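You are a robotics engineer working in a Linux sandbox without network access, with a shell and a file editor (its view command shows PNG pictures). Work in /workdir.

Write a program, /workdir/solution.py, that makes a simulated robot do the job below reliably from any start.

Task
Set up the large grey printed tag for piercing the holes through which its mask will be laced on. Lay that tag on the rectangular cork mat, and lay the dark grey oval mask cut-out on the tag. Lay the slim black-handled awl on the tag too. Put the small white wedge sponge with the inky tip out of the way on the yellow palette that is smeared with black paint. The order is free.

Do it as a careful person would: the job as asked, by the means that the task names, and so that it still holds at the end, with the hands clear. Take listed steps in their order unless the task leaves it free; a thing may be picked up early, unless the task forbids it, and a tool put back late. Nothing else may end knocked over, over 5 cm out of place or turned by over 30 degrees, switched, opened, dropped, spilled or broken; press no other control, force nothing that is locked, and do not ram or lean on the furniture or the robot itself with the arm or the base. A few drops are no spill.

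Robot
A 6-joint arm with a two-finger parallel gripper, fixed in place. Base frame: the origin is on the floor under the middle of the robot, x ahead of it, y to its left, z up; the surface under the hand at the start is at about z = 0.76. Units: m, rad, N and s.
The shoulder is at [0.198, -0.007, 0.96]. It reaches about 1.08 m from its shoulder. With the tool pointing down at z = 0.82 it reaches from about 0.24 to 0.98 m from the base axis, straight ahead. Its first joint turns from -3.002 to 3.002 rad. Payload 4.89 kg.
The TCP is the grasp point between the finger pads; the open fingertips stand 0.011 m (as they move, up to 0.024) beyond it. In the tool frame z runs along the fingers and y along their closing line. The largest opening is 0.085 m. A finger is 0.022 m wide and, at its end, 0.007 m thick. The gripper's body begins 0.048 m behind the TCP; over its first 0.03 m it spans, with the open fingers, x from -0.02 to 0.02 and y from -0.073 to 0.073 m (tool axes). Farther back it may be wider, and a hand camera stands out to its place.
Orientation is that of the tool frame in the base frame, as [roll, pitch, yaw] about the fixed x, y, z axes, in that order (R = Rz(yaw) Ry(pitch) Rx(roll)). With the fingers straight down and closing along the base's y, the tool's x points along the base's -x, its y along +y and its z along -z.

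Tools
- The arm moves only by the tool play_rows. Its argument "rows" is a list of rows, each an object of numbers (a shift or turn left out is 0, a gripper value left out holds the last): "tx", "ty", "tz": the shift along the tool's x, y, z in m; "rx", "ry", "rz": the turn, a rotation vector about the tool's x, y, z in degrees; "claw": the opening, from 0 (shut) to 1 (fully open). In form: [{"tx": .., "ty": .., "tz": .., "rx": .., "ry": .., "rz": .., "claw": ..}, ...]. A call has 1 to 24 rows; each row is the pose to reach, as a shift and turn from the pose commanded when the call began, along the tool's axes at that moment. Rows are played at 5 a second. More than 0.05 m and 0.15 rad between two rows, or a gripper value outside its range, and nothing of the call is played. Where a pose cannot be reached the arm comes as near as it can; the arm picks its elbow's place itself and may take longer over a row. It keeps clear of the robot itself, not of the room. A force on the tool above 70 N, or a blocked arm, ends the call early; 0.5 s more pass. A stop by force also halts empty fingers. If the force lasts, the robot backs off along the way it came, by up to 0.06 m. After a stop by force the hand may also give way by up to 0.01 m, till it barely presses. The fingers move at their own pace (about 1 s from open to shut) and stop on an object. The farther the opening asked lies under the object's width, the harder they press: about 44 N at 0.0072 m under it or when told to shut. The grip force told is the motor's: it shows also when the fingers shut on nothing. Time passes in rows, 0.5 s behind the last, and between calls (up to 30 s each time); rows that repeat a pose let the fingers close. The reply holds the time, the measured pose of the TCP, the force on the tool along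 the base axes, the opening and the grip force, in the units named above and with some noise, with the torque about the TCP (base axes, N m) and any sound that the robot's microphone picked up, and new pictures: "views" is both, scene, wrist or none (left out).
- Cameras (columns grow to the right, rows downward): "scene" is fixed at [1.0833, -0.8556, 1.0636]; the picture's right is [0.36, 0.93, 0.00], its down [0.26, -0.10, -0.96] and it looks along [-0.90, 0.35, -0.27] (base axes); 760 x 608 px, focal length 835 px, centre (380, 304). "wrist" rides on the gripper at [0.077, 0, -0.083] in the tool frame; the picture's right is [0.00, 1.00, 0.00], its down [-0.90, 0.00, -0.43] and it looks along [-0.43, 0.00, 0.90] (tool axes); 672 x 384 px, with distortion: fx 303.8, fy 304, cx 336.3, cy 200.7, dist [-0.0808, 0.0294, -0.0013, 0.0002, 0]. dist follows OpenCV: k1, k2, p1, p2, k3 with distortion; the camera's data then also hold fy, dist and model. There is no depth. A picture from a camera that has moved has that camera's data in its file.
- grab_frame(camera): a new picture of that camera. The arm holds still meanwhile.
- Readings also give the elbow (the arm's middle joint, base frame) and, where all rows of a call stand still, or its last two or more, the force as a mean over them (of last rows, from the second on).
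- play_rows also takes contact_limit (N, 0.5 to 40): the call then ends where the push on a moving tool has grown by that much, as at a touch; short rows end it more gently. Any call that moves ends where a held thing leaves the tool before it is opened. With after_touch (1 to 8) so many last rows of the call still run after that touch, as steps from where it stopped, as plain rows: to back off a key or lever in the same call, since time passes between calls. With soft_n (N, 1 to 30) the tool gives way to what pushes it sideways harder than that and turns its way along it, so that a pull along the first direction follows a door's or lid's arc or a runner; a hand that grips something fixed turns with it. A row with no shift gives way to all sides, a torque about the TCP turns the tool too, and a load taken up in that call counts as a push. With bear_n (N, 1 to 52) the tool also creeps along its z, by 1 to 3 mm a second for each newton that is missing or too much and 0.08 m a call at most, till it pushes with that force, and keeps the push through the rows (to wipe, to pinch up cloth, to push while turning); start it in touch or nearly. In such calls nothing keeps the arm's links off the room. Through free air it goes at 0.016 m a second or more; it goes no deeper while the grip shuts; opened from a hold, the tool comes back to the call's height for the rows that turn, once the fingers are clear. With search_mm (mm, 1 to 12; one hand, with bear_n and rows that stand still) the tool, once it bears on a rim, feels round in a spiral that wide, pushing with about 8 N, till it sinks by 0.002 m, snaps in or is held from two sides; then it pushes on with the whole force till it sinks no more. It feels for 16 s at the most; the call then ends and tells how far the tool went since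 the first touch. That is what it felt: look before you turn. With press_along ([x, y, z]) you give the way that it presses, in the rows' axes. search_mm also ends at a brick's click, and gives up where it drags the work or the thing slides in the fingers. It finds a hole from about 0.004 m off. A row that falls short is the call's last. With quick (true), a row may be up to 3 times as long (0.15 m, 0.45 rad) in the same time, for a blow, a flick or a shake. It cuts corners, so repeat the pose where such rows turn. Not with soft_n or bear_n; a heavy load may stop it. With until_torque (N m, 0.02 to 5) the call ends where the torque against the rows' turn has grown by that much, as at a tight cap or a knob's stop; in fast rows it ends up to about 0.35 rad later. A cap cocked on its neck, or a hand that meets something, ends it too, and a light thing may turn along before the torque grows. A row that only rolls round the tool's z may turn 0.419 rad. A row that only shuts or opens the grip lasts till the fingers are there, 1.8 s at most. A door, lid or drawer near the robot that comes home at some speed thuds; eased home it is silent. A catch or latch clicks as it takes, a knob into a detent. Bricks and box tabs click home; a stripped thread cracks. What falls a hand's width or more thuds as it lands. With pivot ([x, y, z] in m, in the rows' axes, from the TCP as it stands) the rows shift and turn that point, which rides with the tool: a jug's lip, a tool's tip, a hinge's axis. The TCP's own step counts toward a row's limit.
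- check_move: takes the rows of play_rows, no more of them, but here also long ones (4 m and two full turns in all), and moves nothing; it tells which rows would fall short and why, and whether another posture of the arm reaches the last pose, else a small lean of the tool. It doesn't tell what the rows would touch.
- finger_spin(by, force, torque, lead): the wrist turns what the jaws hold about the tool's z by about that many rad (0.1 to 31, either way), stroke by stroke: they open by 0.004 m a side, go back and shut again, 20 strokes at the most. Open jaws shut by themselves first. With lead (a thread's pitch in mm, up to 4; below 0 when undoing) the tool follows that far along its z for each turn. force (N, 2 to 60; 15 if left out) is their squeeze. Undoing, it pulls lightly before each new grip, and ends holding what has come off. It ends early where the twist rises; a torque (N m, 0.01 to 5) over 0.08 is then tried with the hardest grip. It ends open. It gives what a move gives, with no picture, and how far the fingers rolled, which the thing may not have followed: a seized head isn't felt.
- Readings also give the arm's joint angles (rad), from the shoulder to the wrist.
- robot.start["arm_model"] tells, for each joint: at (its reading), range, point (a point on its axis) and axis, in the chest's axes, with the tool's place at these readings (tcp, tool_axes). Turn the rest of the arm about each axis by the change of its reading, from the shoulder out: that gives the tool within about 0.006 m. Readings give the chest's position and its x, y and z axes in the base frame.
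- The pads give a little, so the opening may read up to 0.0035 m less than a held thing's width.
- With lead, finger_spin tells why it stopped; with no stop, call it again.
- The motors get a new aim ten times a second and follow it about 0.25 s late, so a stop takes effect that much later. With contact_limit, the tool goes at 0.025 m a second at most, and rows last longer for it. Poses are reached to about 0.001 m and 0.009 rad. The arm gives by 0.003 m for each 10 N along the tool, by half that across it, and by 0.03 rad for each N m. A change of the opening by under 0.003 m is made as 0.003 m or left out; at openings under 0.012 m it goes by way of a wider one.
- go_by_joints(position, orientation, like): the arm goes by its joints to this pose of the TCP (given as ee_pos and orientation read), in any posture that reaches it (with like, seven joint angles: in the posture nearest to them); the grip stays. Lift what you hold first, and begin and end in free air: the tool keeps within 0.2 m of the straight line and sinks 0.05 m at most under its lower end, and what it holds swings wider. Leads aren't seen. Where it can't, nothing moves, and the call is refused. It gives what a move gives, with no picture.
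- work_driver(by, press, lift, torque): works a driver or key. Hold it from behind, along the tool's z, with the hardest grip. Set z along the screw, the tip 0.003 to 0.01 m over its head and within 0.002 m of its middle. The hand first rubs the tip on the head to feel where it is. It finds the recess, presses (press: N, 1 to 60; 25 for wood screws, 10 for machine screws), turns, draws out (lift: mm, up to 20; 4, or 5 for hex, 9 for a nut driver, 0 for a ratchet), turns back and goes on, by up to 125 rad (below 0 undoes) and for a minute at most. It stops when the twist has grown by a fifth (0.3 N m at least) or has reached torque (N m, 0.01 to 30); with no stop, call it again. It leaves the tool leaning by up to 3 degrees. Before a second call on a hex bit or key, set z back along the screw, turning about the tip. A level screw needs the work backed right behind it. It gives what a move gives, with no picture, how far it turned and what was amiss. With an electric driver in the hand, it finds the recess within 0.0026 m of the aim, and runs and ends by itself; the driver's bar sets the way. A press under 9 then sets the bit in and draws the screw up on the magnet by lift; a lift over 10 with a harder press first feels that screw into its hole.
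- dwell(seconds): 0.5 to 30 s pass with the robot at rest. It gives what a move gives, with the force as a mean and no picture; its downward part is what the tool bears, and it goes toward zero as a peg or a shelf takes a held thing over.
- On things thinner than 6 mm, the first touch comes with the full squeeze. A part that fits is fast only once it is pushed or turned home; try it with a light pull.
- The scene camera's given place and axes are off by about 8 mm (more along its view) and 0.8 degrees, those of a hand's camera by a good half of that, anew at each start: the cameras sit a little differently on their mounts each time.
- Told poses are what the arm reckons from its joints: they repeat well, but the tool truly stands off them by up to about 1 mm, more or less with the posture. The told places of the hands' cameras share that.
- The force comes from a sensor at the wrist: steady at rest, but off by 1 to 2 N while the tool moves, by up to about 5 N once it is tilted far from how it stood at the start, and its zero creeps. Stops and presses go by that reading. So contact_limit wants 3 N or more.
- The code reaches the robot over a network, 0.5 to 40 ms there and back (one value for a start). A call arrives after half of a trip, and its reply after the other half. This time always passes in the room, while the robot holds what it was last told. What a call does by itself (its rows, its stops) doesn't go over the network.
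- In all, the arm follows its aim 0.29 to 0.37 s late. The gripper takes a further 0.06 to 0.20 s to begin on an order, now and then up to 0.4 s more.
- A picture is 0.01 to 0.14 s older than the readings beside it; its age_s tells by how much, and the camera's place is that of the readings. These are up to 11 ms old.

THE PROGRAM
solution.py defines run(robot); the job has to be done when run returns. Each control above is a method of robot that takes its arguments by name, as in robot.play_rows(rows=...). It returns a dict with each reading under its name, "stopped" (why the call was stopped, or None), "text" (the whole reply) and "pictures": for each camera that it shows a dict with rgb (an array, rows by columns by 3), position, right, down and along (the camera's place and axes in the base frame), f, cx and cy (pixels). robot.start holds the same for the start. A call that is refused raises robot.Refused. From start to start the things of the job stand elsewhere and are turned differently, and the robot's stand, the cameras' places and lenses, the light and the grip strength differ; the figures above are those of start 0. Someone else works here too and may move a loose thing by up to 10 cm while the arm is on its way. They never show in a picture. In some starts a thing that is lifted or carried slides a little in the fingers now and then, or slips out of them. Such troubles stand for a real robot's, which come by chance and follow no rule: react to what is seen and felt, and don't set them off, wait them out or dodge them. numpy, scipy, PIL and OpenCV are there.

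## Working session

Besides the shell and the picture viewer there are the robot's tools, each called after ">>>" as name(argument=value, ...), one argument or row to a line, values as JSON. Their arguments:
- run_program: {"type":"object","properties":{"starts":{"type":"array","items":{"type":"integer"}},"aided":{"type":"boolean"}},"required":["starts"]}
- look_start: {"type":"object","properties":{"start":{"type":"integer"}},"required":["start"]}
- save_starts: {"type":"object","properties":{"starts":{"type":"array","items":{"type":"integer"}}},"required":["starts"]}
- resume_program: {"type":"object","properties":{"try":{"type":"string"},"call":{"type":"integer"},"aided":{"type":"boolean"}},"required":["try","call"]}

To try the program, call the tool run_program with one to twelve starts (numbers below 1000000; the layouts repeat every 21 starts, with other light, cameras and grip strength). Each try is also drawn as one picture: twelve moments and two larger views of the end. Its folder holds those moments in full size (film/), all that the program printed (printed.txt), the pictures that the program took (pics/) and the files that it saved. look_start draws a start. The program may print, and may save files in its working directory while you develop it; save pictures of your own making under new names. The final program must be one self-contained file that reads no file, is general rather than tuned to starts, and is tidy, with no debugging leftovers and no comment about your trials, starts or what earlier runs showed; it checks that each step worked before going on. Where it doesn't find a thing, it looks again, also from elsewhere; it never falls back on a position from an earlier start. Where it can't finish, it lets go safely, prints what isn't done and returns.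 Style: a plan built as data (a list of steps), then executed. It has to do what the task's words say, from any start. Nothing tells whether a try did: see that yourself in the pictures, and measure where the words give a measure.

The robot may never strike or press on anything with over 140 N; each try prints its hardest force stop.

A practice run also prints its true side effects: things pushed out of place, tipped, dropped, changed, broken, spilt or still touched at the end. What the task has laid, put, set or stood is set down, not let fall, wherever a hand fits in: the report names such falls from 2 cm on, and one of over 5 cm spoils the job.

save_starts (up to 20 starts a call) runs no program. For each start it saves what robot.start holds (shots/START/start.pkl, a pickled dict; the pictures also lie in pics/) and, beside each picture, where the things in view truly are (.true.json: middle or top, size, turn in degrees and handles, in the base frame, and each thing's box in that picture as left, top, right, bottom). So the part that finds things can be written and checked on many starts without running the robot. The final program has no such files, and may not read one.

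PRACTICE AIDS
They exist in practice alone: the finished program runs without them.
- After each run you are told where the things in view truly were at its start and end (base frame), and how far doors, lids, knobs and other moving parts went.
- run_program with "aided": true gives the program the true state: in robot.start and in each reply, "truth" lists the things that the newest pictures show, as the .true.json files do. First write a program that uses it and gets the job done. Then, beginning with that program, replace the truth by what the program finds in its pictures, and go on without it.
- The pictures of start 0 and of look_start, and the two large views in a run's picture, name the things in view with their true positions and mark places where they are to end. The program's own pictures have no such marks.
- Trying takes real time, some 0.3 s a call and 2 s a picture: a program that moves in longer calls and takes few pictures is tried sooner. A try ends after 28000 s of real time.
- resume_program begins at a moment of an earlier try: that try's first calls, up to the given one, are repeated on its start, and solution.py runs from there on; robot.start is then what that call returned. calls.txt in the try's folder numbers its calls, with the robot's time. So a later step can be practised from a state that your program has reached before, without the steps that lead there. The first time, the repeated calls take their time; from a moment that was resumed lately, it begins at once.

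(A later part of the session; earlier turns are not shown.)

```bash
cd /workdir; cat dev/p0.py dev/p1.py dev/p2.py
```

```text
"""Set up the printed tag for piercing.

The sponge goes onto the palette, the tag onto the cork mat, and the mask and
the awl onto the tag.  Everything is found in the wrist camera's pictures.
Thin cards are taken by their faces where they overhang their support.
"""
import contextlib
import functools
import itertools
from dataclasses import dataclass

import cv2
import numpy as np
from scipy import ndimage
from scipy.optimize import least_squares
from scipy.spatial.transform import Rotation

UP = np.array([0.0, 0.0, 1.0])
TABLE_GUESS = 0.76       # refined by touch
FULL_OPENING = 0.085
CAMERA_AT = np.array([0.077, 0.0, -0.083])


class Trouble(Exception):
    """A step did not work out; the message says what was seen or felt."""


class Slip(Trouble):
    """What was under or between the fingers has left them."""


# ---------------------------------------------------------------- geometry

def heading(angle):
    return np.array([np.cos(angle), np.sin(angle), 0.0])


def bearing(vector):
    return float(np.arctan2(vector[1], vector[0]))


def wrap(angle, period=2 * np.pi):
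    return (angle + period / 2) % period - period / 2


def turn(rotation_vector):
    return Rotation.from_rotvec(rotation_vector).as_matrix()


def turn_between(first, second):
    """Rotation vector from one orientation to another, in the first one's axes."""
    return Rotation.from_matrix(first.T @ second).as_rotvec()


def at_height(point, z):
    return np.array([point[0], point[1], z])


def gap(first, second):
    """Horizontal distance."""
    return float(np.hypot(first[0] - second[0], first[1] - second[1]))


# ------------------------------------------------------------------ camera

@dataclass
class Grid:
    """A level square of pixels in the base frame, seen from above."""
    centre: np.ndarray
    half: float
    pitch: float

    @property
    def size(self):
        return 2 * int(round(self.half / self.pitch)) + 1

    def world(self, col, row):
        col, row = np.asarray(col, float) - self.size // 2, np.asarray(row, float) - self.size // 2
        return self.centre + self.pitch * np.stack([col, -row, 0 * col], -1)

    def pixel(self, points):
        offset = (np.asarray(points) - self.centre) / self.pitch
        return np.stack([offset[..., 0], -offset[..., 1]], -1) + self.size // 2

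    def stencil(self, *polygons, margin=0.0):
        """Which pixels lie inside the convex hull of one of the polygons, or within the margin of it."""
        inside = np.zeros((self.size, self.size), np.uint8)
        for polygon in polygons:
            cv2.fillConvexPoly(inside, cv2.convexHull(np.rint(self.pixel(polygon)).astype(np.int32)), 1)
        return cv2.dilate(inside, disc(margin / self.pitch)) > 0

    def points(self, chosen, every=1):
        """The places of the chosen pixels, in every so many rows and columns."""
        return self.world(*(every * np.array(np.nonzero(chosen[::every, ::every].T))))


class View:
    """A wrist picture without distortion.  `mount` is the shared correction of the camera's place."""
    LENS = np.array([[380.0, 0, 470], [0, 380, 280], [0, 0, 1]])
    SIZE = (940, 540)

    def __init__(self, picture, mount, opening):
        self.mount = mount
        self.told_at = np.asarray(picture["position"])
        self.told_axes = np.column_stack([picture[key] for key in ("right", "down", "along")])
        fx, fy = picture["f"], picture.get("fy", picture["f"])
        lens = np.array([[fx, 0, picture["cx"]], [0, fy, picture["cy"]], [0, 0, 1]])
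        maps = cv2.initUndistortRectifyMap(lens, np.asarray(picture.get("dist", np.zeros(5))), None,
                                           self.LENS, self.SIZE, cv2.CV_32FC1)
        rgb = np.ascontiguousarray(picture["rgb"], np.uint8)
        self.rgb = cv2.remap(rgb, *maps, cv2.INTER_CUBIC, borderMode=cv2.BORDER_REPLICATE)
        inside = cv2.remap(np.ones(rgb.shape[:2], np.uint8), *maps, cv2.INTER_NEAREST)
        x, y = np.meshgrid(*[(np.arange(n) - self.LENS[k, 2]) / self.LENS[k, k] for k, n in enumerate(self.SIZE)])
        beside_finger = np.abs(x) - 0.31 * opening / FULL_OPENING
        finger_line = np.interp(beside_finger, [-0.04, 0, 0.21, 0.49], [0.7, 0, 0, 0.23])
        self.clear = inside * (y < finger_line + np.interp(opening, [0.04, FULL_OPENING], [0.06, 0.13]))

    def pose(self, mount=None):
        mount = self.mount if mount is None else mount
        return self.told_at + self.told_axes @ mount[:3], self.told_axes @ turn(mount[3:6])

    def slopes(self, points):
        """Picture coordinates of points at focal length one."""
        origin, axes = self.pose()
        local = (points - origin) @ axes
        return local[..., :2] / np.maximum(local[..., 2:], 1e-3)

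    def hits(self, slopes, z, mount=None):
        """Where the rays with these slopes meet the level z."""
        origin, axes = self.pose(mount)
        rays = np.column_stack([slopes, np.ones(len(slopes))]) @ axes.T
        return origin + rays * ((z - origin[2]) / rays[:, 2:])

    def shows(self, place):
        """Whether a thing at that place is wholly in sight, and seen steeply enough to be measured."""
        origin = self.pose()[0]
        rim = place.world(trace(place.thing.outline * 1.06, 0.01)[0])
        where = (self.slopes(rim) * self.LENS[0, 0] + self.LENS[:2, 2]).astype(np.float32)
        in_sight = cv2.remap(self.clear, where[None], None, cv2.INTER_NEAREST).all()
        return bool(in_sight) and gap(origin, place.at) < 0.65 * (origin[2] - place.at[2])

    def slid(self, place, z):
        """The place at height z that looks the same from here."""
        origin = self.pose()[0] - UP * place.thing.rise
        return place.moved((origin - place.at) * (z - place.at[2]) / (origin[2] - place.at[2]))

    def warp(self, grid):
        """The homography from a grid's pixels to the picture's."""
        origin, axes = self.pose()
        plane = np.column_stack([[grid.pitch, 0, 0], [0, -grid.pitch, 0], grid.world(0, 0) - origin])
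        return self.LENS @ axes.T @ plane

    def level(self, grid, image=None):
        """The picture as it falls on a grid, and which pixels are in sight."""
        warp, size, inverse = self.warp(grid), (grid.size, grid.size), cv2.WARP_INVERSE_MAP
        image = cv2.warpPerspective(self.rgb if image is None else image, warp, size,
                                    flags=inverse | cv2.INTER_LINEAR, borderMode=cv2.BORDER_REPLICATE)
        return image.astype(np.float32), cv2.warpPerspective(self.clear, warp, size, flags=inverse) > 0


def median(layers):
    """The median of levelled pictures where they are in sight, and where any of them is."""
    count = sum(seen.astype(int) for _, seen in layers)[..., None]
    stack = np.sort([np.where(seen[..., None], image, np.inf) for image, seen in layers], axis=0)
    low, high = (np.take_along_axis(stack, index[None], 0)[0] for index in (np.maximum(count - 1, 0) // 2, count // 2))
    return np.where(count > 0, (low + high) / 2, 0).astype(np.float32), count[..., 0] > 0


def blur(image, sigma):
    return cv2.GaussianBlur(image, (0, 0), sigma)


def ramp(value, zero, one):
    return np.clip((value - zero) / (one - zero), 0, 1)


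def brightness(rgb):
    """Log brightness, whose differences do not depend on the light."""
    return np.log(rgb.mean(-1, dtype=np.float32) + 12)


def disc(radius):
    return cv2.getStructuringElement(cv2.MORPH_ELLIPSE, (2 * int(radius) + 1,) * 2)


def shrink(mask, radius):
    return cv2.erode(mask.astype(np.uint8), disc(radius)) > 0


def calibrate(views, centre):
    """The camera's offset on its mount, from marks on the table around the centre that several views show."""
    grid = Grid(centre, 0.42, 0.00125)
    layers = []
    for view in views:
        rgb, seen = view.level(grid)
        light = brightness(rgb)
        detail = np.clip(128 + 300 * (blur(light, 0.8) - blur(light, 6)), 0, 255).astype(np.uint8)
        layers.append((view, detail, shrink(seen, 12)))
    pairs = []
    for (a, first, seen_a), (b, second, seen_b) in itertools.combinations(layers, 2):
        corners = cv2.goodFeaturesToTrack(first, 120, 0.03, 12, mask=(seen_a & seen_b).astype(np.uint8), blockSize=9)
        if corners is None:
            continue
        there, ok, _ = cv2.calcOpticalFlowPyrLK(first, second, corners, None, maxLevel=2)
        back = cv2.calcOpticalFlowPyrLK(second, first, there, None, maxLevel=2)[0]
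        good = (ok[:, 0] > 0) & (np.abs(back - corners).max((1, 2)) < 0.3) & (np.abs(there - corners).max((1, 2)) < 16)
        if good.sum() >= 5:
            pairs.append((a, a.slopes(grid.world(*corners[good, 0].T)), b, b.slopes(grid.world(*there[good, 0].T))))

    def misfit(x):
        errors = [(a.hits(u, centre[2], x) - b.hits(v, centre[2], x))[:, :2].ravel() for a, u, b, v in pairs]
        return np.concatenate(errors + [0.05 * x])

    x = np.zeros(6)
    for scale in (0.003, 0.001, 0.0005):
        x = least_squares(misfit, x, loss="cauchy", f_scale=scale, x_scale=0.005).x
    return x


def raised_contours(views, grid):
    """Each view's contours, without those that lie flat on the grid's plane."""
    details = []
    for view in views:
        logs = np.log(view.rgb + np.float32(12))
        tones = np.dstack([logs.mean(2), 1.5 * (logs[..., 0] - logs[..., 1])])
        details.append(np.tanh((blur(tones, 1.3) - blur(tones, 3.5)) / 0.04))
    flat = median([view.level(grid, detail) for view, detail in zip(views, details)])[0]
    for view, own in zip(views, details):
        shared = cv2.warpPerspective(flat, view.warp(grid), view.SIZE)
        both, first, second = (blur((a * b).sum(2), 2.5) for a, b in ((own, shared), (own, own), (shared, shared)))
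        yield own * ramp(both / (np.sqrt(first * second) + 0.02), 0.75, 0.45)[..., None]


def relief(views, grid):
    """Heights above the grid at which the views' contours agree; zero where they tell nothing."""
    details = list(raised_contours(views, Grid(grid.centre, grid.half + 0.15, grid.pitch)))
    heights = np.arange(0, 0.15, 0.003)
    scores = []
    for height in heights:
        plane = Grid(grid.centre + UP * height, grid.half, grid.pitch)
        total = power = count = 0
        for view, detail in zip(views, details):
            layer, seen = view.level(plane, detail)
            layer *= seen[..., None]
            total, power, count = total + layer, power + layer * layer, count + seen.astype(np.float32)
        agreement = blur((total * total - power).sum(2) / np.maximum(count * (count - 1), 6), 2)
        score = agreement / (blur(power.sum(2) / np.maximum(count, 1), 2) + 0.05)
        scores.append(score - 0.5 / np.sqrt(np.maximum(count * (count - 1), 1)))
    scores = np.array(scores)
    best = scores.max(0)
    found = np.where(best > 0.24, heights[(scores >= best - 0.03).argmax(0)], 0)
    patches = ndimage.label(found > 0.013)[0]
    return found * (np.bincount(patches.ravel())[patches] >= 14)


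def likeness(views, region, grid, slack=0):
    """Correlation of two views inside a polygon, give or take some pixels; None if they share too little of it."""
    inside = grid.stencil(region, margin=0.005)
    layers = [view.level(grid) for view in views]
    shared = inside & shrink(layers[0][1] & layers[1][1], 0.006 / grid.pitch)
    if shared.sum() < 0.2 * inside.sum():
        return None
    first, second = (blur(light, 1) - blur(light, 4) for light in (brightness(rgb) for rgb, _ in layers))
    shifts = itertools.product(range(-slack, slack + 1), repeat=2)
    return max(float(np.corrcoef(first[shared], np.roll(second, shift, (0, 1))[shared])[0, 1]) for shift in shifts)

# ---------------------------------------------------------- finding things

def box(length, width, middle=0.0):
    """Corners of a rectangle in a thing's own axes (x along its length)."""
    return np.array([[1, 1], [-1, 1], [-1, -1], [1, -1]]) * [length / 2, width / 2] + [middle, 0]


def taper(back, front, back_width, front_width):
    return np.array([[front, front_width / 2], [back, back_width / 2], [back, -back_width / 2], [front, -front_width / 2]])


def oval(length, width):
    angle = np.linspace(0, 2 * np.pi, 36, endpoint=False)
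    return np.column_stack([np.cos(angle) * length / 2, np.sin(angle) * width / 2])


def mirrored(half_in_mm):
    half = np.array(half_in_mm) / 1000
    return np.vstack([half, half[-2:0:-1] * [1, -1]])


def trace(polygon, step=0.0007):
    """Points along a polygon's sides, and the side's direction at each."""
    points, angles = [], []
    for a, b in zip(polygon, np.roll(polygon, -1, 0)):
        count = int(np.linalg.norm(b - a) / step) + 1
        points.append(a + np.outer((np.arange(count) + 0.5) / count, b - a))
        angles.append(np.full(count, bearing(b - a)))
    return np.vstack(points), np.concatenate(angles)


def cues(views, grid):
    """Maps of what tells the things apart, as the median of the views on a grid."""
    rgb, seen = median([view.level(grid) for view in views])
    seen = shrink(seen, 1)
    mm = 0.001 / grid.pitch
    logs = np.log(rgb + 12)
    light = brightness(rgb)
    red, yellow = (blur(logs[..., k] - logs[..., k + 1], mm) for k in (0, 1))
    white = blur(cv2.dilate(blur(light, 2 * mm), np.ones((int(80 * mm),) * 2)), 15 * mm)
    sigma = max(0.8 * mm, 0.7)
    slopes = [np.gradient(blur(channel, sigma) * sigma) for channel in (light, 1.5 * red, yellow)]
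    xx, xy, yy = (sum(s[i] * s[j] for s in slopes) for i, j in ((1, 1), (1, 0), (0, 0)))
    maps = {"light": light, "shade": white - light, "dark": ramp(white - light, 0.6, 1.1),
            "grey": ramp(yellow, 0.45, 0.25), "ochre": ramp(yellow, 0.35, 0.55) * ramp(red, 0.75, 0.55),
            "yellow": ramp(yellow - np.abs(red), 0.08, 0.25) * ramp(yellow, 0.2, 0.35) * ramp(white - light, 1.3, 1.0),
            "busy": ramp(blur(np.abs(blur(light, sigma) - blur(light, 2.5 * mm + 0.7)), 1.5 * mm), 0.012, 0.04)}
    maps["fine"] = blur(light, 0.8 * mm) - blur(light, 3 * mm)
    maps["fine power"] = maps["fine"] ** 2
    maps["black"] = maps["dark"] * (np.abs(red) < 0.25)
    for name, floor in (("edge", 0.03), ("faint edge", 0.01)):
        maps[name + " cos"], maps[name + " sin"] = np.array([yy - xx, 2 * xy]) / (xx + yy + floor ** 2)
    return {name: (layer * seen).astype(np.float32) for name, layer in maps.items()} | {"seen": seen.astype(np.float32)}


class Probe:
    """Means of the cues over shapes turned by one yaw, for every place on the grid at once."""

    def __init__(self, maps, pitch, yaw):
        self.maps, self.yaw = maps, yaw
        self.to_pixels = np.array([[np.cos(yaw), -np.sin(yaw)], [-np.sin(yaw), -np.cos(yaw)]]) / pitch

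    def area(self, cue, polygon):
        corners = polygon @ self.to_pixels
        reach = int(np.abs(corners).max()) + 2
        fine = np.zeros((4 * (2 * reach + 1),) * 2, np.uint8)
        cv2.fillPoly(fine, [np.rint((corners + reach) * 4 + 1.5).astype(np.int32)], 255)
        kernel = cv2.resize(fine, None, fx=0.25, fy=0.25, interpolation=cv2.INTER_AREA).astype(np.float32)
        return self.spread(cue, kernel / kernel.sum())

    def line(self, cue, *polygons):
        points = np.vstack([trace(polygon)[0] for polygon in polygons])
        return self.spread(cue, self.splat(points, np.ones(len(points))))

    def edge(self, polygon, cue="edge"):
        """Near one where contours run along the polygon's sides."""
        points, angles = trace(polygon)
        doubled = 2 * (angles + self.yaw)
        return np.maximum(self.spread(cue + " cos", self.splat(points, np.cos(doubled)))
                          + self.spread(cue + " sin", self.splat(points, np.sin(doubled))), 0)

    def framed(self, polygon, cue="edge"):
        """Like edge, but low where one of the sides is missing."""
        sides = [self.edge(np.array(ends), cue) for ends in zip(polygon, np.roll(polygon, -1, 0))]
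        return np.prod(np.add(sides, 0.02), axis=0) ** (1 / len(sides))

    def splat(self, points, weights):
        pixels = points @ self.to_pixels
        reach = int(np.abs(pixels).max()) + 2
        kernel = np.zeros((2 * reach + 1,) * 2, np.float32)
        for corner in itertools.product((0, 1), repeat=2):
            near = np.floor(pixels).astype(int) + corner
            np.add.at(kernel, (near[:, 1] + reach, near[:, 0] + reach), weights * np.prod(1 - np.abs(pixels - near), 1))
        return kernel / len(points)

    def spread(self, cue, kernel):
        return cv2.filter2D(self.maps[cue], -1, kernel, borderType=cv2.BORDER_CONSTANT)


def looks_like_tag(probe):
    """A grey rectangle full of print."""
    face = box(TAG.length - 0.01, TAG.width - 0.01)
    grey, busy = probe.area("grey", face), probe.area("busy", face)
    return probe.framed(TAG.outline) * ramp(grey, 0.2, 0.6) * ramp(busy, 0.2, 0.5)


def looks_like_mat(probe):
    """A rectangle with a margin of cork."""
    margin = probe.line("ochre", box(MAT.length - 0.012, MAT.width - 0.012))
    return probe.framed(MAT.outline, "faint edge") * ramp(margin, 0.2, 0.7)


def looks_like_palette(probe):
    """A yellow oval with dark paint in its middle."""
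    rim, paint = probe.line("yellow", PALETTE.outline * 0.9), probe.area("dark", PALETTE.outline * 0.7)
    return probe.edge(PALETTE.outline) ** 0.5 * ramp(rim, 0.08, 0.45) * ramp(paint, 0.2, 0.5)


def looks_like_mask(probe):
    """The white lines of its print, in relation to all the fine detail there."""
    face = oval(0.068, 0.034)
    lines = probe.line("fine", *MASK_PRINT) - probe.area("fine", face)
    return ramp(lines / np.sqrt(probe.area("fine power", face) + 0.003), 0.2, 1.1)


def looks_like_awl(probe):
    """A black bar with a white butt behind it, and a ferrule and a needle ahead; its middle is the handle's."""
    handle, butt, ferrule = box(0.102, 0.009), box(0.020, 0.008, -0.0655), box(0.004, 0.006, 0.0555)
    black = probe.area("light", handle)
    ends = ramp(probe.area("light", butt) - black, 0.3, 1.2) * ramp(probe.area("light", ferrule) - black, 0.1, 1.1)
    tips = probe.edge(box(0.036, 0.002, 0.0765), "faint edge") + probe.edge(box(0.025, 0.012, -0.0655), "faint edge")
    return ramp(probe.area("dark", handle), 0.5, 1) * ends * (0.2 + 0.5 * probe.edge(box(0.105, 0.014)) + 0.2 * tips)


def looks_inky(probe, outline, body, ink):
    """Plain white in the body, with an inky end."""
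    inky = ramp(probe.area("light", body) - probe.area("light", ink), 0.3, 0.9)
    white = ramp(probe.area("shade", body), 0.35, 0.1) * ramp(probe.area("grey", body), 0.3, 0.8)
    return inky * white * ramp(probe.area("busy", body * 0.7), 0.8, 0.3) * probe.framed(outline, "faint edge")


def looks_like_sponge(probe):
    return looks_inky(probe, SPONGE.outline, box(0.028, 0.018, -0.006), box(0.007, 0.020, 0.021))


def looks_like_toppled_sponge(probe):
    return looks_inky(probe, TOPPLED_SPONGE.outline, taper(-0.008, 0.009, 0.002, 0.007), box(0.006, 0.013, 0.021))


@dataclass(frozen=True, eq=False)
class Thing:
    """A thing of the job: its shape, and the judge that scores how well a spot in the pictures resembles it."""
    name: str
    outline: np.ndarray
    thickness: float
    rise: float          # height of its visible outline over what it lies on
    period: float        # turn after which it looks the same
    judge: object
    least_score: float

    @property
    def length(self):
        return float(np.ptp(self.outline[:, 0]))

    @property
    def width(self):
        return float(np.ptp(self.outline[:, 1]))

    @property
    def radius(self):
        return float(np.linalg.norm(self.outline, axis=1).max())


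MASK_SHAPE = mirrored([(38, 0), (34, 7), (26, 13.5), (16, 17.5), (2, 19), (-1, 23.5), (-8, 25.5), (-14, 23.5),
                       (-17, 18), (-25, 14.5), (-33, 8), (-38, 0)])
MASK_PRINT = [mirrored(half) for half in (
    [(-36.5, 0), (-30.5, 7), (-16, 12.5), (2, 13.3), (-2.3, 8.5), (-2.7, 2), (-15, 2), (-18.5, 4.3), (-20.5, 0)],
    [(-0.5, 0), (6, 6), (6.3, 13.3), (27.5, 8), (25, 0)],
    [(9.5, 0), (15, 6), (22, 6.3), (17.5, 0)],
    [(-29.5, 0), (-26, 5.3), (-24.7, 0)])]
TAG = Thing("tag", box(0.171, 0.088), 0.001, 0.001, np.pi, looks_like_tag, 0.45)
MAT = Thing("mat", box(0.200, 0.114), 0.008, 0.008, np.pi, looks_like_mat, 0.6)
PALETTE = Thing("palette", oval(0.124, 0.078), 0.009, 0.005, np.pi, looks_like_palette, 0.3)
MASK = Thing("mask", MASK_SHAPE, 0.001, 0.001, 2 * np.pi, looks_like_mask, 0.4)
AWL = Thing("awl", box(0.19, 0.014), 0.014, 0.007, 2 * np.pi, looks_like_awl, 0.45)
SPONGE = Thing("sponge", box(0.048, 0.025), 0.018, 0.011, 2 * np.pi, looks_like_sponge, 0.38)
TOPPLED_SPONGE = Thing("sponge", np.array([[0.024, 0.009], [-0.026, 0], [0.024, -0.009]]), 0.025, 0.025, 2 * np.pi,
                       looks_like_toppled_sponge, 0.38)


@dataclass
class Place:
    """Where a thing lies: its middle at the height of its underside, and its yaw."""
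    thing: Thing
    at: np.ndarray
    yaw: float
    score: float = 0.0

    def world(self, points):
        points = np.asarray(points)
        return self.at + points[..., :1] * heading(self.yaw) + points[..., 1:2] * heading(self.yaw + np.pi / 2)

    def own(self, points):
        return (np.asarray(points) - self.at) @ np.column_stack([heading(self.yaw), heading(self.yaw + np.pi / 2)])

    @property
    def outline(self):
        return self.world(self.thing.outline)

    @property
    def top(self):
        return self.at[2] + self.thing.thickness

    def filled(self, step=0.008):
        """Points all over the underside."""
        rim = trace(self.thing.outline, step)[0]
        return self.world(np.vstack([rim * scale for scale in np.arange(1, 0, -2 * step / self.thing.width)]))

    def moved(self, shift):
        return Place(self.thing, self.at + shift, self.yaw, self.score)

    def is_like(self, other, distance):
        """Whether both lie alike, within this distance at the middle and twice that at the ends."""
        swing = abs(wrap(self.yaw - other.yaw, np.pi)) * self.thing.radius
        return gap(self.at, other.at) < distance and swing < 2 * distance

    def depth(self, points):
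        """How far points lie inside the outline; negative outside."""
        contour, points = (self.thing.outline * 1000).astype(np.float32), self.own(np.atleast_2d(points)) * 1000
        return np.array([cv2.pointPolygonTest(contour, tuple(point), True) for point in points]) / 1000


def best_place(thing, views, centre, reach, pitch, yaws):
    """The best fit of a thing that lies within reach of the centre, and at its height."""
    grid = Grid(centre + UP * thing.rise, reach + thing.radius + 0.02, pitch)
    maps = cues(views, grid)
    within = np.hypot(*np.ogrid[[slice(-(grid.size // 2), grid.size // 2 + 1)] * 2]) * pitch <= reach
    if EXCL is not None: within = within & (np.linalg.norm((grid.world(*np.meshgrid(*[np.arange(grid.size)]*2))-EXCL)[...,:2],axis=-1)>0.03)  #DEV
    best = Place(thing, centre, yaws[0])
    for yaw in yaws:
        scores = thing.judge(Probe(maps, pitch, yaw)) * within
        row, col = np.unravel_index(scores.argmax(), scores.shape)
        if scores[row, col] > best.score:
            best = Place(thing, at_height(grid.world(col, row), centre[2]), yaw, float(scores[row, col]))
    return best


def find(thing, views, centre, reach):
    """Search coarsely around the centre and at its height, then finely around the best fit."""
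    pitch = 0.002 if reach > 0.2 or thing.width > 0.06 else 0.0015
    step = min(0.007 / thing.radius, 0.17)
    if thing is MASK:
        pitch, step = 0.7 * pitch, 0.07
    rough = best_place(thing, views, centre, reach, pitch, np.arange(0, thing.period, step))
    yaws = rough.yaw + np.add.outer(np.arange(0, thing.period, np.pi), np.linspace(-step, step, 9)).ravel()
    return best_place(thing, views, rough.at, 0.005, 0.0008, yaws)
```

```bash
cd /workdir; cat dev/p3.py dev/p4.py dev/p5.py
```

```text
# --------------------------------------------------------------------- arm

JOINT_SPARE = np.array([0.04, 0.15, 0.27, 0.15, 0.15, 0.15])
MAST_ANGLE = -1.85       # turned farther than this, the first joint brings the arm against the robot's mast
PLATE_REACH, PLATE_DEPTH = 0.3, 0.085    # a wrist this near and this far under the shoulder meets the base plate


@dataclass
class Pose:
    """The TCP's place, the tool's axes and the opening of the fingers."""
    at: np.ndarray
    axes: np.ndarray
    opening: float

    def moved(self, shift):
        return Pose(self.at + shift, self.axes, self.opening)

    def opened(self, opening):
        return Pose(self.at, self.axes, opening)

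    def world(self, points):
        return self.at + points @ self.axes.T

    def is_near(self, other, distance, angle):
        shift, rotation = self.at - other.at, turn_between(self.axes, other.axes)
        return np.linalg.norm(shift) < distance and np.linalg.norm(rotation) < angle


def downward(yaw):
    """Fingers straight down, the camera on the side that yaw points to."""
    return np.column_stack([heading(yaw), heading(yaw - np.pi / 2), -UP])


def slanted(yaw, pitch, side):
    """One finger over the other, pointing along yaw and down by pitch; side +1 has the camera on the left."""
    x, z = side * heading(yaw + np.pi / 2), heading(yaw) * np.cos(pitch) - UP * np.sin(pitch)
    return np.column_stack([x, np.cross(z, x), z])


def finger_reach(opening):
    """How far the fingertips stand beyond the TCP; they swing on links."""
    return np.sqrt(0.0575 ** 2 - (0.037 - (FULL_OPENING - opening) / 2) ** 2) - 0.033


def hand_balls(opening):
    """The hand as balls (x, y, z, radius) in the tool frame."""
    half, tip = opening / 2, finger_reach(opening)
    finger = [(x, half + 0.004, tip - back, 0.005) for x in (-0.006, 0.006) for back in (0.005, 0.015, 0.025)]
    finger += [(0, half + 0.011, tip - 0.04, 0.014), (0, 0.6 * half + 0.03, tip - 0.065, 0.017),
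               (0, 0.056, -0.068, 0.018)]
    balls = finger + [(x, -y, z, r) for x, y, z, r in finger]
    balls += [(0, 0, -0.085, 0.04), (0, 0, -0.125, 0.042), (0, 0, -0.17, 0.042)]
    balls += [(0.08, 0, -0.094, 0.024), (0.05, 0, -0.108, 0.012)]
    balls += [(-0.046, 0, -0.085, 0.019), (-0.046, 0, -0.103, 0.019)]
    return np.array(balls)


class Chain:
    """The arm's kinematics, from the model that the robot gives."""

    def __init__(self, start):
        model = start["arm_model"]
        chest, chest_axes = np.array(start["chest position"]), np.array(start["chest axes"])
        real = [k for k, axis in enumerate(model["axis"]) if np.any(axis)]
        self.real, self.home = real, np.array(model["at"])[real]
        self.low, self.high = np.array(model["range"])[real].T
        self.low[0] = max(self.low[0], MAST_ANGLE)
        self.points = chest + np.array(model["point"])[real] @ chest_axes
        self.axes = np.array(model["axis"])[real] @ chest_axes
        self.axes /= np.linalg.norm(self.axes, axis=1, keepdims=True)
        self.tcp = chest + np.array(model["tcp"]) @ chest_axes
        self.tool = Rotation.from_euler("xyz", start["orientation"]).as_matrix()
        self.base = at_height(self.points[0], 0)

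    def forward(self, angles):
        """The TCP, the tool's axes, and each joint's point and axis."""
        rotation, shift, points, axes = np.eye(3), np.zeros(3), [], []
        for step, point, axis in zip(turn(self.axes * (angles - self.home)[:, None]), self.points, self.axes):
            points.append(rotation @ point + shift)
            axes.append(rotation @ axis)
            rotation = rotation @ step
            shift = points[-1] - rotation @ point
        return rotation @ self.tcp + shift, rotation @ self.tool, np.array(points), np.array(axes)

    def solve(self, pose, spare=0.0):
        """Joint angles in the start's posture that are within their ranges by spare, or None."""
        angles = self.home.copy()
        angles[0] += wrap(bearing(pose.at - self.base) - bearing(self.tcp - self.base))
        axes = self.forward(angles)[1]
        angles[5] += turn_between(axes, pose.axes)[2]
        for _ in range(30):
            tcp, axes, points, joint_axes = self.forward(angles)
            error = np.concatenate([pose.at - tcp, axes @ turn_between(axes, pose.axes)])
            if np.abs(error).max() < 1e-4:
                angles[5] = wrap(angles[5])
                in_range = np.all((angles > self.low + spare) & (angles < self.high - spare))
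                on_plate = gap(points[3], self.base) < PLATE_REACH and points[3, 2] < points[0, 2] - PLATE_DEPTH
                return angles if in_range and not on_plate else None
            jacobian = np.vstack([np.cross(joint_axes, tcp - points).T, joint_axes.T])
            change = np.linalg.solve(jacobian.T @ jacobian + 1e-5 * np.eye(6), jacobian.T @ error)
            angles += change * min(1.0, 0.4 / np.abs(change).max())
            angles[2] = max(angles[2], 0.02)
        return None

    def reaches(self, *poses):
        return all(self.solve(pose, JOINT_SPARE) is not None for pose in poses)

    def wrist_balls(self, angles):
        points = self.forward(angles)[2]
        return np.column_stack([points[3:5], [0.065, 0.065]])


class Arm:
    """Moves the tool through poses given in the base frame."""

    def __init__(self, robot):
        self.robot = robot
        self.chain = Chain(robot.start)
        self.reading = robot.start
        self.aim = self.pose
        self.blocked = []

    @property
    def pose(self):
        axes = Rotation.from_euler("xyz", self.reading["orientation"]).as_matrix()
        return Pose(np.array(self.reading["ee_pos"]), axes, min(self.reading["opening"], FULL_OPENING))

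    @property
    def angles(self):
        return np.array(self.reading["joint angles"])[self.chain.real]

    def raised(self, pose, floor):
        """The pose lifted toward the floor as far as the arm reaches, and its joint angles."""
        for rise in np.linspace(max(floor - pose.at[2], 0), 0, 6):
            angles = self.chain.solve(pose.moved(UP * rise), JOINT_SPARE / 2)
            if angles is not None:
                return pose.moved(UP * rise), angles
        return pose, self.angles

    def settle(self):
        """Reckon further moves from where the tool really is."""
        self.aim = self.pose.opened(self.aim.opening)

    def steps(self, way, stride, swing):
        poses, last = [], self.aim
        for pose in way:
            rotation = turn_between(last.axes, pose.axes)
            count = int(max(np.linalg.norm(pose.at - last.at) / stride, np.linalg.norm(rotation) / swing)) + 1
            for part in np.arange(1, count + 1) / count:
                poses.append(Pose(last.at + (pose.at - last.at) * part, last.axes @ turn(rotation * part),
                                  last.opening + (pose.opening - last.opening) * part))
            last = pose
        return poses

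    def row(self, pose):
        shift = (pose.at - self.aim.at) @ self.aim.axes
        rotation = np.degrees(turn_between(self.aim.axes, pose.axes))
        values = (*shift, *rotation, np.clip(pose.opening / FULL_OPENING, 0, 1))
        return dict(zip(("tx", "ty", "tz", "rx", "ry", "rz", "claw"), map(float, values)))

    def play(self, way, stride=0.04, swing=0.13, **options):
        """Go through the poses; returns why the robot stopped early, or None."""
        poses = self.steps(way, stride, swing)
        for first in range(0, len(poses), 24):
            part = poses[first:first + 24]
            self.reading = self.robot.play_rows(rows=[self.row(pose) for pose in part], **options)
            self.aim = part[-1]
            stopped = self.reading["stopped"]
            if not stopped and not self.pose.is_near(self.aim, 0.01, 0.08):
                stopped = "the arm fell short"
            if stopped:
                self.settle()
                return stopped
        return None

    def move(self, *way, **options):
        """Like play, but an early stop is trouble."""
        stopped = self.play(way, **options)
        if stopped and "left the tool" in stopped:
            raise Slip(stopped)
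        if stopped:
            self.blocked.append(self.pose)
            raise Trouble(stopped)

    def leave_mast(self):
        """Turn the first joint into the range that is planned with."""
        angles = self.angles
        if angles[0] < self.chain.low[0] + JOINT_SPARE[0]:
            angles[0] = self.chain.low[0] + 2 * JOINT_SPARE[0]
            self.move(Pose(*self.chain.forward(angles)[:2], self.aim.opening))

    def set_opening(self, opening):
        self.move(*[self.aim.opened(opening)] * 3)

# ------------------------------------------------------------------- bench

class Bench:
    """The table's top and edge, what stands on it, and where the job's things were last seen."""

    def __init__(self, views, centre):
        self.table = centre[2]
        self.grid = Grid(centre, 0.54, 0.002)
        self.places = {}
        maps = cues(views, self.grid)
        white = np.percentile(maps["light"][maps["seen"] > 0], 90)
        dark = cv2.morphologyEx((blur(maps["light"], 1) < white - 1.0).astype(np.uint8), cv2.MORPH_OPEN, disc(15))
        patches = ndimage.label(dark)[0]
        floor = patches == 1 + np.bincount(patches.ravel())[1:].argmax()
        self.insets = (ndimage.distance_transform_edt(~floor) - ndimage.distance_transform_edt(floor)) * self.grid.pitch
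        self.heights = relief(views, self.grid) * (self.insets > 0.012)
        light, paint = maps["light"], cv2.dilate(shrink(maps["dark"] > 0.5, 5).astype(np.uint8), disc(17))
        self.contours = blur(np.abs(blur(light, 0.6) - blur(light, 1.6)), 0.8) > 0.0125
        self.strewn = self.contours & (self.insets > 0.015) & (paint == 0)
        self.gather()

    def gather(self):
        """The tops of what stands on the table as points, and a map of what lies flat on it: not specks or paint."""
        tops = cv2.dilate(self.heights, np.ones((2, 2)))[::2, ::2]
        rows, cols = np.nonzero(tops > 0.013)
        self.clutter = self.grid.world(2 * cols - 0.5, 2 * rows - 0.5) + UP * tops[rows, cols, None]
        patches = ndimage.label(cv2.dilate(self.strewn.astype(np.uint8), disc(1)), np.ones((3, 3)))[0]
        large = self.strewn & (np.bincount(patches.ravel())[patches] > 450)
        self.litter = cv2.dilate(cv2.morphologyEx(large.astype(np.float32), cv2.MORPH_CLOSE, disc(20)), disc(3))

    def read(self, layer, points):
        col, row = np.moveaxis(self.grid.pixel(points), -1, 0)
        return ndimage.map_coordinates(layer, [np.atleast_1d(row), np.atleast_1d(col)], order=1, mode="nearest")

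    def inset(self, points):
        """How far points lie inside the table's edge; negative beyond it."""
        return self.read(self.insets, points)

    def take_out(self, place):
        """Remove a thing of the job from the maps; what holds it up stays under its middle."""
        covered = self.grid.stencil(place.outline, margin=0.014)
        self.heights[covered & (self.heights < place.top - self.table + 0.015)] = 0
        self.strewn[covered] = False
        if self.is_raised(place):
            middle = np.rint(self.grid.pixel(place.at)).astype(int)
            cv2.circle(self.heights, tuple(map(int, middle)), 7, place.at[2] - self.table, -1)
        self.gather()

    def is_raised(self, place):
        return place.at[2] > self.table + 0.02

    def supports(self, thing):
        """The places of the things that this one may lie on."""
        under = {TAG: [MAT], MASK: [TAG, MAT], AWL: [TAG, MAT], SPONGE: [PALETTE, TAG, MAT]}.get(thing, [])
        return [self.places[other] for other in under if other in self.places]

    def level(self, thing, point):
        """The height of what a thing lies on at that point."""
        return max([self.table] + [place.top for place in self.supports(thing) if place.depth(point)[0] > 0])

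    def taken(self, points, *ignored):
        """Which of the points on the table are covered by something."""
        covered = (self.read(self.litter, points) > 0.5) | (self.read(self.heights, points) > 0.007)
        for thing, place in self.places.items():
            if thing not in ignored:
                covered |= place.depth(points) > -0.004
        return covered

    def hazards(self, place):
        """What it costs to slide a card from this place over each pixel: litter a little, what stands up much."""
        others = [other.outline for thing, other in self.places.items()
                  if thing in (MAT, PALETTE, TAG) and thing is not place.thing]
        bumps = (self.heights > 0.007) | self.grid.stencil(*others)
        return (0.01 * self.litter + 0.05 * bumps) * ~self.grid.stencil(place.outline, margin=0.002)

    def brinks(self, place):
        """Places where a card overhangs the edge yet stays put: straight along its axes, or anywhere with a twist.

        Yields the effort of getting there, the place, and the margin that the fingers are to keep from the table.
        """
        keep = min(0.018, 0.13 * place.thing.length)
        lengths = np.arange(0.005, 0.5, 0.005)
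        for direction in place.yaw + np.arange(4) * np.pi / 2:
            insets = self.inset(place.at + np.outer(lengths, heading(direction)))
            for length, inset in zip(lengths[:(insets < keep).argmax()], insets):
                if inset < keep + 0.018:
                    yield 5 * length, place.moved(heading(direction) * length), 0.012 if inset > keep + 0.005 else 0.006
        points = self.grid.points(np.abs(self.insets - keep - 0.003) < self.grid.pitch / 2)
        points = points[np.unique(np.rint(points / 0.03), axis=0, return_index=True)[1]]
        for point, twist in itertools.product(points, np.radians(np.arange(-80, 81, 20))):
            if gap(point, place.at) < 0.5:
                brink = Place(place.thing, at_height(point, place.at[2]), place.yaw + twist)
                yield 1 + 5 * gap(point, place.at) + abs(twist), brink, 0.006

    def obstacles(self, *ignored):
        loose = [place.filled() + UP * thing.thickness for thing, place in self.places.items()
                 if thing not in ignored and place.top > self.table + 0.012]
        return np.vstack([self.clutter] + loose)

    def over_table(self, balls):
        """The least room between the balls and the table."""
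        return float(np.min(np.hypot(np.maximum(balls[:, 2] - self.table, 0),
                                     np.maximum(-self.inset(balls[:, :3]), 0)) - balls[:, 3]))

    def raised_spots(self):
        """Middles of level patches above the table."""
        for height in np.arange(0.012, 0.1, 0.003):
            patches, count = ndimage.label(np.abs(self.heights - height) < 0.002)
            for index in np.nonzero(np.bincount(patches.ravel())[1:] > 60)[0] + 1:
                row, col = ndimage.center_of_mass(patches == index)
                yield self.grid.world(col, row) + UP * height

    def search(self, thing, views):
        """The best fit of a thing anywhere on the table."""
        regions = [(self.grid.centre, 0.46)]
        regions += [(at_height(under.at, under.top), under.thing.radius) for under in self.supports(thing)]
        if thing is MASK:
            regions += [(spot - UP * lower, 0.03) for spot in self.raised_spots() for lower in (0, 0.002)]
        fits = [find(thing, views, centre, reach) for centre, reach in regions]
        return max(fits, key=lambda place: place.score)


def room(balls, tops):
    """The least room between balls and upright pins with these tops; 5 cm at the most."""
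    low, high = (balls[:, :3] - balls[:, 3:] - 0.05).min(0), (balls[:, :3] + balls[:, 3:] + 0.05).max(0)
    tops = tops[np.all(tops > low, 1) & np.all(tops[:, :2] < high[:2], 1)]
    if not len(tops):
        return 0.05
    offsets = balls[:, None, :3] - tops
    offsets[..., 2] = np.maximum(offsets[..., 2], 0)
    return float(min(0.05, (np.linalg.norm(offsets, axis=2).min(1) - balls[:, 3]).min()))


def balls_at(pose, load=None):
    """The hand's balls, and those of what it holds, in the base frame."""
    balls = hand_balls(pose.opening) if load is None else np.vstack([hand_balls(pose.opening), load])
    return np.column_stack([pose.world(balls[:, :3]), balls[:, 3]])

# ------------------------------------------------------------------- grips

def placed(pose, place):
    """A pose given in a thing's own axes, for the thing at that place."""
    spin = turn(UP * place.yaw)
    return Pose(place.at + spin @ pose.at, spin @ pose.axes, pose.opening)


def leaning(yaw, roll, tilt):
    return downward(yaw) @ turn(np.radians([roll, tilt, 0]))


def standing(point, axes, openings, floor):
    """The pose whose axis runs through the point and whose fingertips come down to the floor at these openings."""
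    lowest = min((axes @ [x, y * (opening / 2 + 0.007), finger_reach(opening)])[2]
                 for x in (-0.011, 0.011) for y in (-1, 1) for opening in openings)
    return Pose(point + axes[:, 2] * (floor - lowest - point[2]) / axes[2, 2], axes, openings[0])


@dataclass
class Pinch:
    """A grip from above across a thick thing; poses are in the thing's own axes."""
    thing: Thing
    pose: Pose
    shut: float
    release: float
    cost: float

    @property
    def carrying(self):
        return self.pose.opened(self.shut)

    def load(self):
        radius = self.thing.thickness / 2
        inward = [1 - radius / self.thing.length, 1 - radius / self.thing.width, 1]
        middle = Place(self.thing, UP * radius, 0).filled() * inward
        return np.column_stack([(middle - self.pose.at) @ self.pose.axes, np.full(len(middle), radius)])

    def taking(self):
        return [self.pose.moved(UP * 0.07), self.pose.moved(UP * 0.03), self.pose]

    def laying(self):
        return [self.pose.opened(self.release).moved(UP * rise) for rise in (0.06, 0.03, 0)]


def wedge_overlap(pose):
    """How far, on average, the higher fingertip reaches down the side of the sponge, which tapers from its inky end."""
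    tips = [[x, side * pose.opening / 2, finger_reach(pose.opening)] for side in (-1, 1) for x in (-0.009, 0, 0.009)]
    along, _, height = pose.world(np.array(tips)).T
    top = np.interp(along / SPONGE.length, [-0.5, 0.5], [0.003, SPONGE.thickness])
    return np.maximum(top - height, 0).reshape(2, 3).mean(1).min()


def pinches(thing):
    """The grips on the awl or the sponge, upright and leaning.  A sponge that is squeezed hard clings to a pad."""
    along, wide, shut, release = {AWL: (0.0, 0.03, 0.0, 0.022), SPONGE: (0.006, 0.042, 0.0195, 0.038)}[thing]
    for yaw, roll, tilt in itertools.product((0, np.pi), (0, 4, -4, 8, -8, 12, -12), (0, 12, -12, 18, -18, 24, -24)):
        pose = standing(np.array([along, 0, 0.007]), leaning(yaw, roll, tilt), (wide, shut or thing.width), 0.0015)
        shallow = max(0.007 - wedge_overlap(pose.opened(shut)), 0) if thing is SPONGE else 0
        if shallow < 0.003:
            yield Pinch(thing, pose, shut, release, 0.0003 * abs(roll) + 0.0002 * abs(tilt) + 3 * shallow)


class Bite:
    """A grip by the faces of a card, at a rim that overhangs; poses are in the card's own axes."""
    SCOOP_PITCH, LAY_PITCH, LEAVE_PITCH = np.radians([35, 42, 62])
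    WIDE, DEPTH = 0.028, 0.017
    shut = 0.0

    def __init__(self, thing, yaw, aside, side):
        self.thing, self.yaw, self.aside, self.side = thing, yaw, aside, side
        self.ahead, self.left = heading(yaw), heading(yaw + np.pi / 2)
        rim = trace(thing.outline)[0]
        along, across = rim @ self.ahead[:2], rim @ self.left[:2]
        near = along[np.abs(across - aside) < 0.011].min()
        self.rim, self.span = self.ahead * near + self.left * aside, along.max() - near
        self.cost = 0.05 * abs(aside) + 0.01 * abs(np.sin(2 * yaw))

    def under(self, point, pitch, opening, depth):
        """The pose with this point on the lower pad, depth behind its tip."""
        axes = slanted(self.yaw, pitch, self.side)
        normal = self.ahead * np.sin(pitch) + UP * np.cos(pitch)
        return Pose(point + axes[:, 2] * (depth - finger_reach(opening)) + normal * opening / 2, axes, opening)

    def tipped(self, angle, span=None):
        """Where the rim is when the card is tipped up about a line span ahead of it."""
        return self.rim + (span or self.span) * (self.ahead * (1 - np.cos(angle)) + UP * np.sin(angle))

    @property
    def carrying(self):
        return self.under(self.tipped(self.LAY_PITCH), self.LAY_PITCH, 0, self.DEPTH - 0.001)

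    def load(self):
        points = Place(self.thing, -self.rim, 0).filled(0.012)
        ahead = points @ self.ahead + finger_reach(0) - self.DEPTH
        return np.column_stack([self.side * points @ self.left, 0 * ahead, ahead, np.full(len(ahead), 0.002)])

    def taking(self):
        pose = self.under(self.rim, self.SCOOP_PITCH, self.WIDE, self.DEPTH)
        beside = pose.moved(-self.ahead * 0.027)
        return [beside.moved(UP * 0.08), beside, pose]

    def shutting(self, on_post):
        """Shut and tip the card up.  On a narrow post it is tipped as the fingers close, so that the post stays."""
        pitch = self.SCOOP_PITCH
        if on_post:
            stages = [(4, 0.024), (8, 0.02), (12, 0.016), (16, 0.012), (28, 0), (35, 0)]
            return [self.under(self.tipped(np.radians(angle), 0.68 * self.span), pitch, opening, self.DEPTH)
                    for angle, opening in stages]
        angles = np.linspace(min(self.WIDE / 2 / self.span, pitch), pitch, 4)[1:]
        return [self.taking()[-1].opened(0)] * 3 + [self.under(self.tipped(a), pitch, 0, self.DEPTH) for a in angles]

    def letting_down(self):
        """With the far edge down and the fingers open: lower the rim, then slip the finger out from under it."""
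        pitch, depth = self.LAY_PITCH, self.DEPTH - 0.001
        lowest = np.arcsin(min((depth * np.sin(pitch) + 0.007 * np.cos(pitch) + 0.002) / self.span, 0.6))
        way = [self.under(self.tipped(angle), pitch, self.WIDE, depth)
               for angle in np.linspace(max(pitch - self.WIDE / 2 / self.span, lowest), lowest, 8)]
        tip = self.tipped(lowest) + way[0].axes[:, 2] * depth
        way += [self.under(tip, angle, self.WIDE, 0) for angle in np.linspace(pitch, self.LEAVE_PITCH, 7)]
        return way + [way[-1].moved(-self.ahead * 0.025)]

    def laying(self):
        way = self.letting_down()
        return [self.carrying.moved(UP * 0.03), way[0], way[7], way[-1], way[-1].moved(UP * 0.06)]

    def aimed(self, goal):
        """Where to aim: a card creeps ahead as it is let down, and turns if it is held off its middle."""
        creep = heading(goal.yaw + self.yaw) * 0.04 * self.span
        return Place(self.thing, goal.at - creep, goal.yaw + 2.3 * self.aside)


def bites(thing):
    """A card is taken square to its sides; the oval mask also aslant."""
    for yaw, side in itertools.product(np.radians(np.arange(0, 360, 45 if thing is MASK else 90)), (-1, 1)):
        breadth = np.ptp(thing.outline @ heading(yaw + np.pi / 2)[:2])
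        outmost = breadth / 2 - min(0.02, breadth / 6)
        for aside in (0, outmost, -outmost, 0.75 * outmost, -0.75 * outmost):
            yield Bite(thing, yaw, aside, side)


def slide(place, end, bow):
    """A card's places on its way to the end, bowed to one side; in stretches of 13 cm at the most."""
    line, twist = end.at - place.at, end.yaw - place.yaw
    count = int(max(np.linalg.norm(line) + abs(bow), 0.13 * abs(twist)) / 0.13) + 1
    aside = heading(bearing(line) + np.pi / 2) * bow
    way = [Place(place.thing, place.at + line * part + aside * np.sin(np.pi * part), place.yaw + twist * part)
           for part in np.linspace(0, 1, 3 * count + 1)]
    return [way[first:first + 4] for first in range(0, 3 * count, 3)]


# ------------------------------------------------------------------- goals

def on_paint(worker):
    """Places for the sponge on the palette's paint, clear of what else lies there; each with its cost."""
    palette = worker.bench.places[PALETTE]
    grid = Grid(palette.at + UP * PALETTE.rise, PALETTE.radius, 0.002)
    maps = cues([worker.seen_in[PALETTE]], grid)
    points = grid.points(maps["black"] > 0.5)
    paint = points[palette.depth(points) > 0.004]
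    middle = at_height(paint.mean(0) if len(paint) > 50 else palette.at, palette.top)
    for shift, yaw in itertools.product((0, 0.008, -0.008, 0.016, -0.016), np.radians(np.arange(0, 360, 20))):
        yield (0.15 * abs(shift) + 0.008 * abs(np.sin(yaw)),
               Place(SPONGE, middle + heading(palette.yaw) * shift, palette.yaw + yaw))


def square_on_mat(worker):
    """Places for the tag on the mat's middle, with their sides in line."""
    mat = worker.bench.places[MAT]
    for along, yaw in itertools.product((0, 0.008, -0.008), (0, np.pi)):
        yield 0.6 * abs(along), Place(TAG, at_height(mat.world([along, 0]), mat.top), mat.yaw + yaw)


def on_far_half(worker):
    """Places for the mask that leave the near strip of the tag to the awl."""
    tag = worker.bench.places[TAG]
    away = heading(tag.yaw + np.pi / 2)
    away *= np.sign(away @ (tag.at - worker.arm.chain.base))
    for along, yaw in itertools.product((0, 0.025, -0.025), np.radians(np.arange(0, 360, 15))):
        breadth = np.abs(MASK.outline @ [np.sin(yaw), np.cos(yaw)]).max()
        shift = heading(tag.yaw) * along + away * max(TAG.width / 2 - breadth - 0.005, 0)
        yield 0.05 * abs(along) + 0.5 * breadth, Place(MASK, at_height(tag.at + shift, tag.top), tag.yaw + yaw)


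def beside_mask(worker):
    """Places for the awl along the tag, between the mask and the tag's rim."""
    tag, mask = worker.bench.places[TAG], worker.bench.places.get(MASK)
    for aside, yaw in itertools.product(np.arange(-0.032, 0.033, 0.002), (0, np.pi)):
        spare = TAG.width / 2 - abs(aside)
        if mask is not None and tag.depth(mask.at)[0] > -0.03:
            across = tag.own(mask.outline)[:, 1]
            spare = min(spare, max(aside - across.max(), across.min() - aside) - 0.003)
        yield 0.02 - spare, Place(AWL, at_height(tag.world([0, aside]), tag.top), tag.yaw + yaw)


def out_of_the_way(bench, place, keep_clear):
    """Bare places on the table near a thing that has to make way."""
    steps = np.arange(-0.24, 0.241, 0.03)
    others = [other.filled() for thing, other in bench.places.items() if thing is not place.thing]
    others = np.vstack([keep_clear] + others)
    for x, y, yaw in itertools.product(steps, steps, np.radians([0, 35, -35, 70, -70])):
        spot = Place(place.thing, at_height(place.at + [x, y, 0], bench.table), place.yaw + yaw)
        points = spot.filled(0.012)
        if bench.inset(points).min() > 0.025 and bench.read(bench.heights, points).max() < 0.005:
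            if room(np.column_stack([points, np.zeros(len(points))]), others + UP) > 0.035:
                yield 0.04 * np.hypot(x, y) + 0.002 * abs(yaw) + 0.04 * bench.read(bench.litter, points).mean(), spot
```

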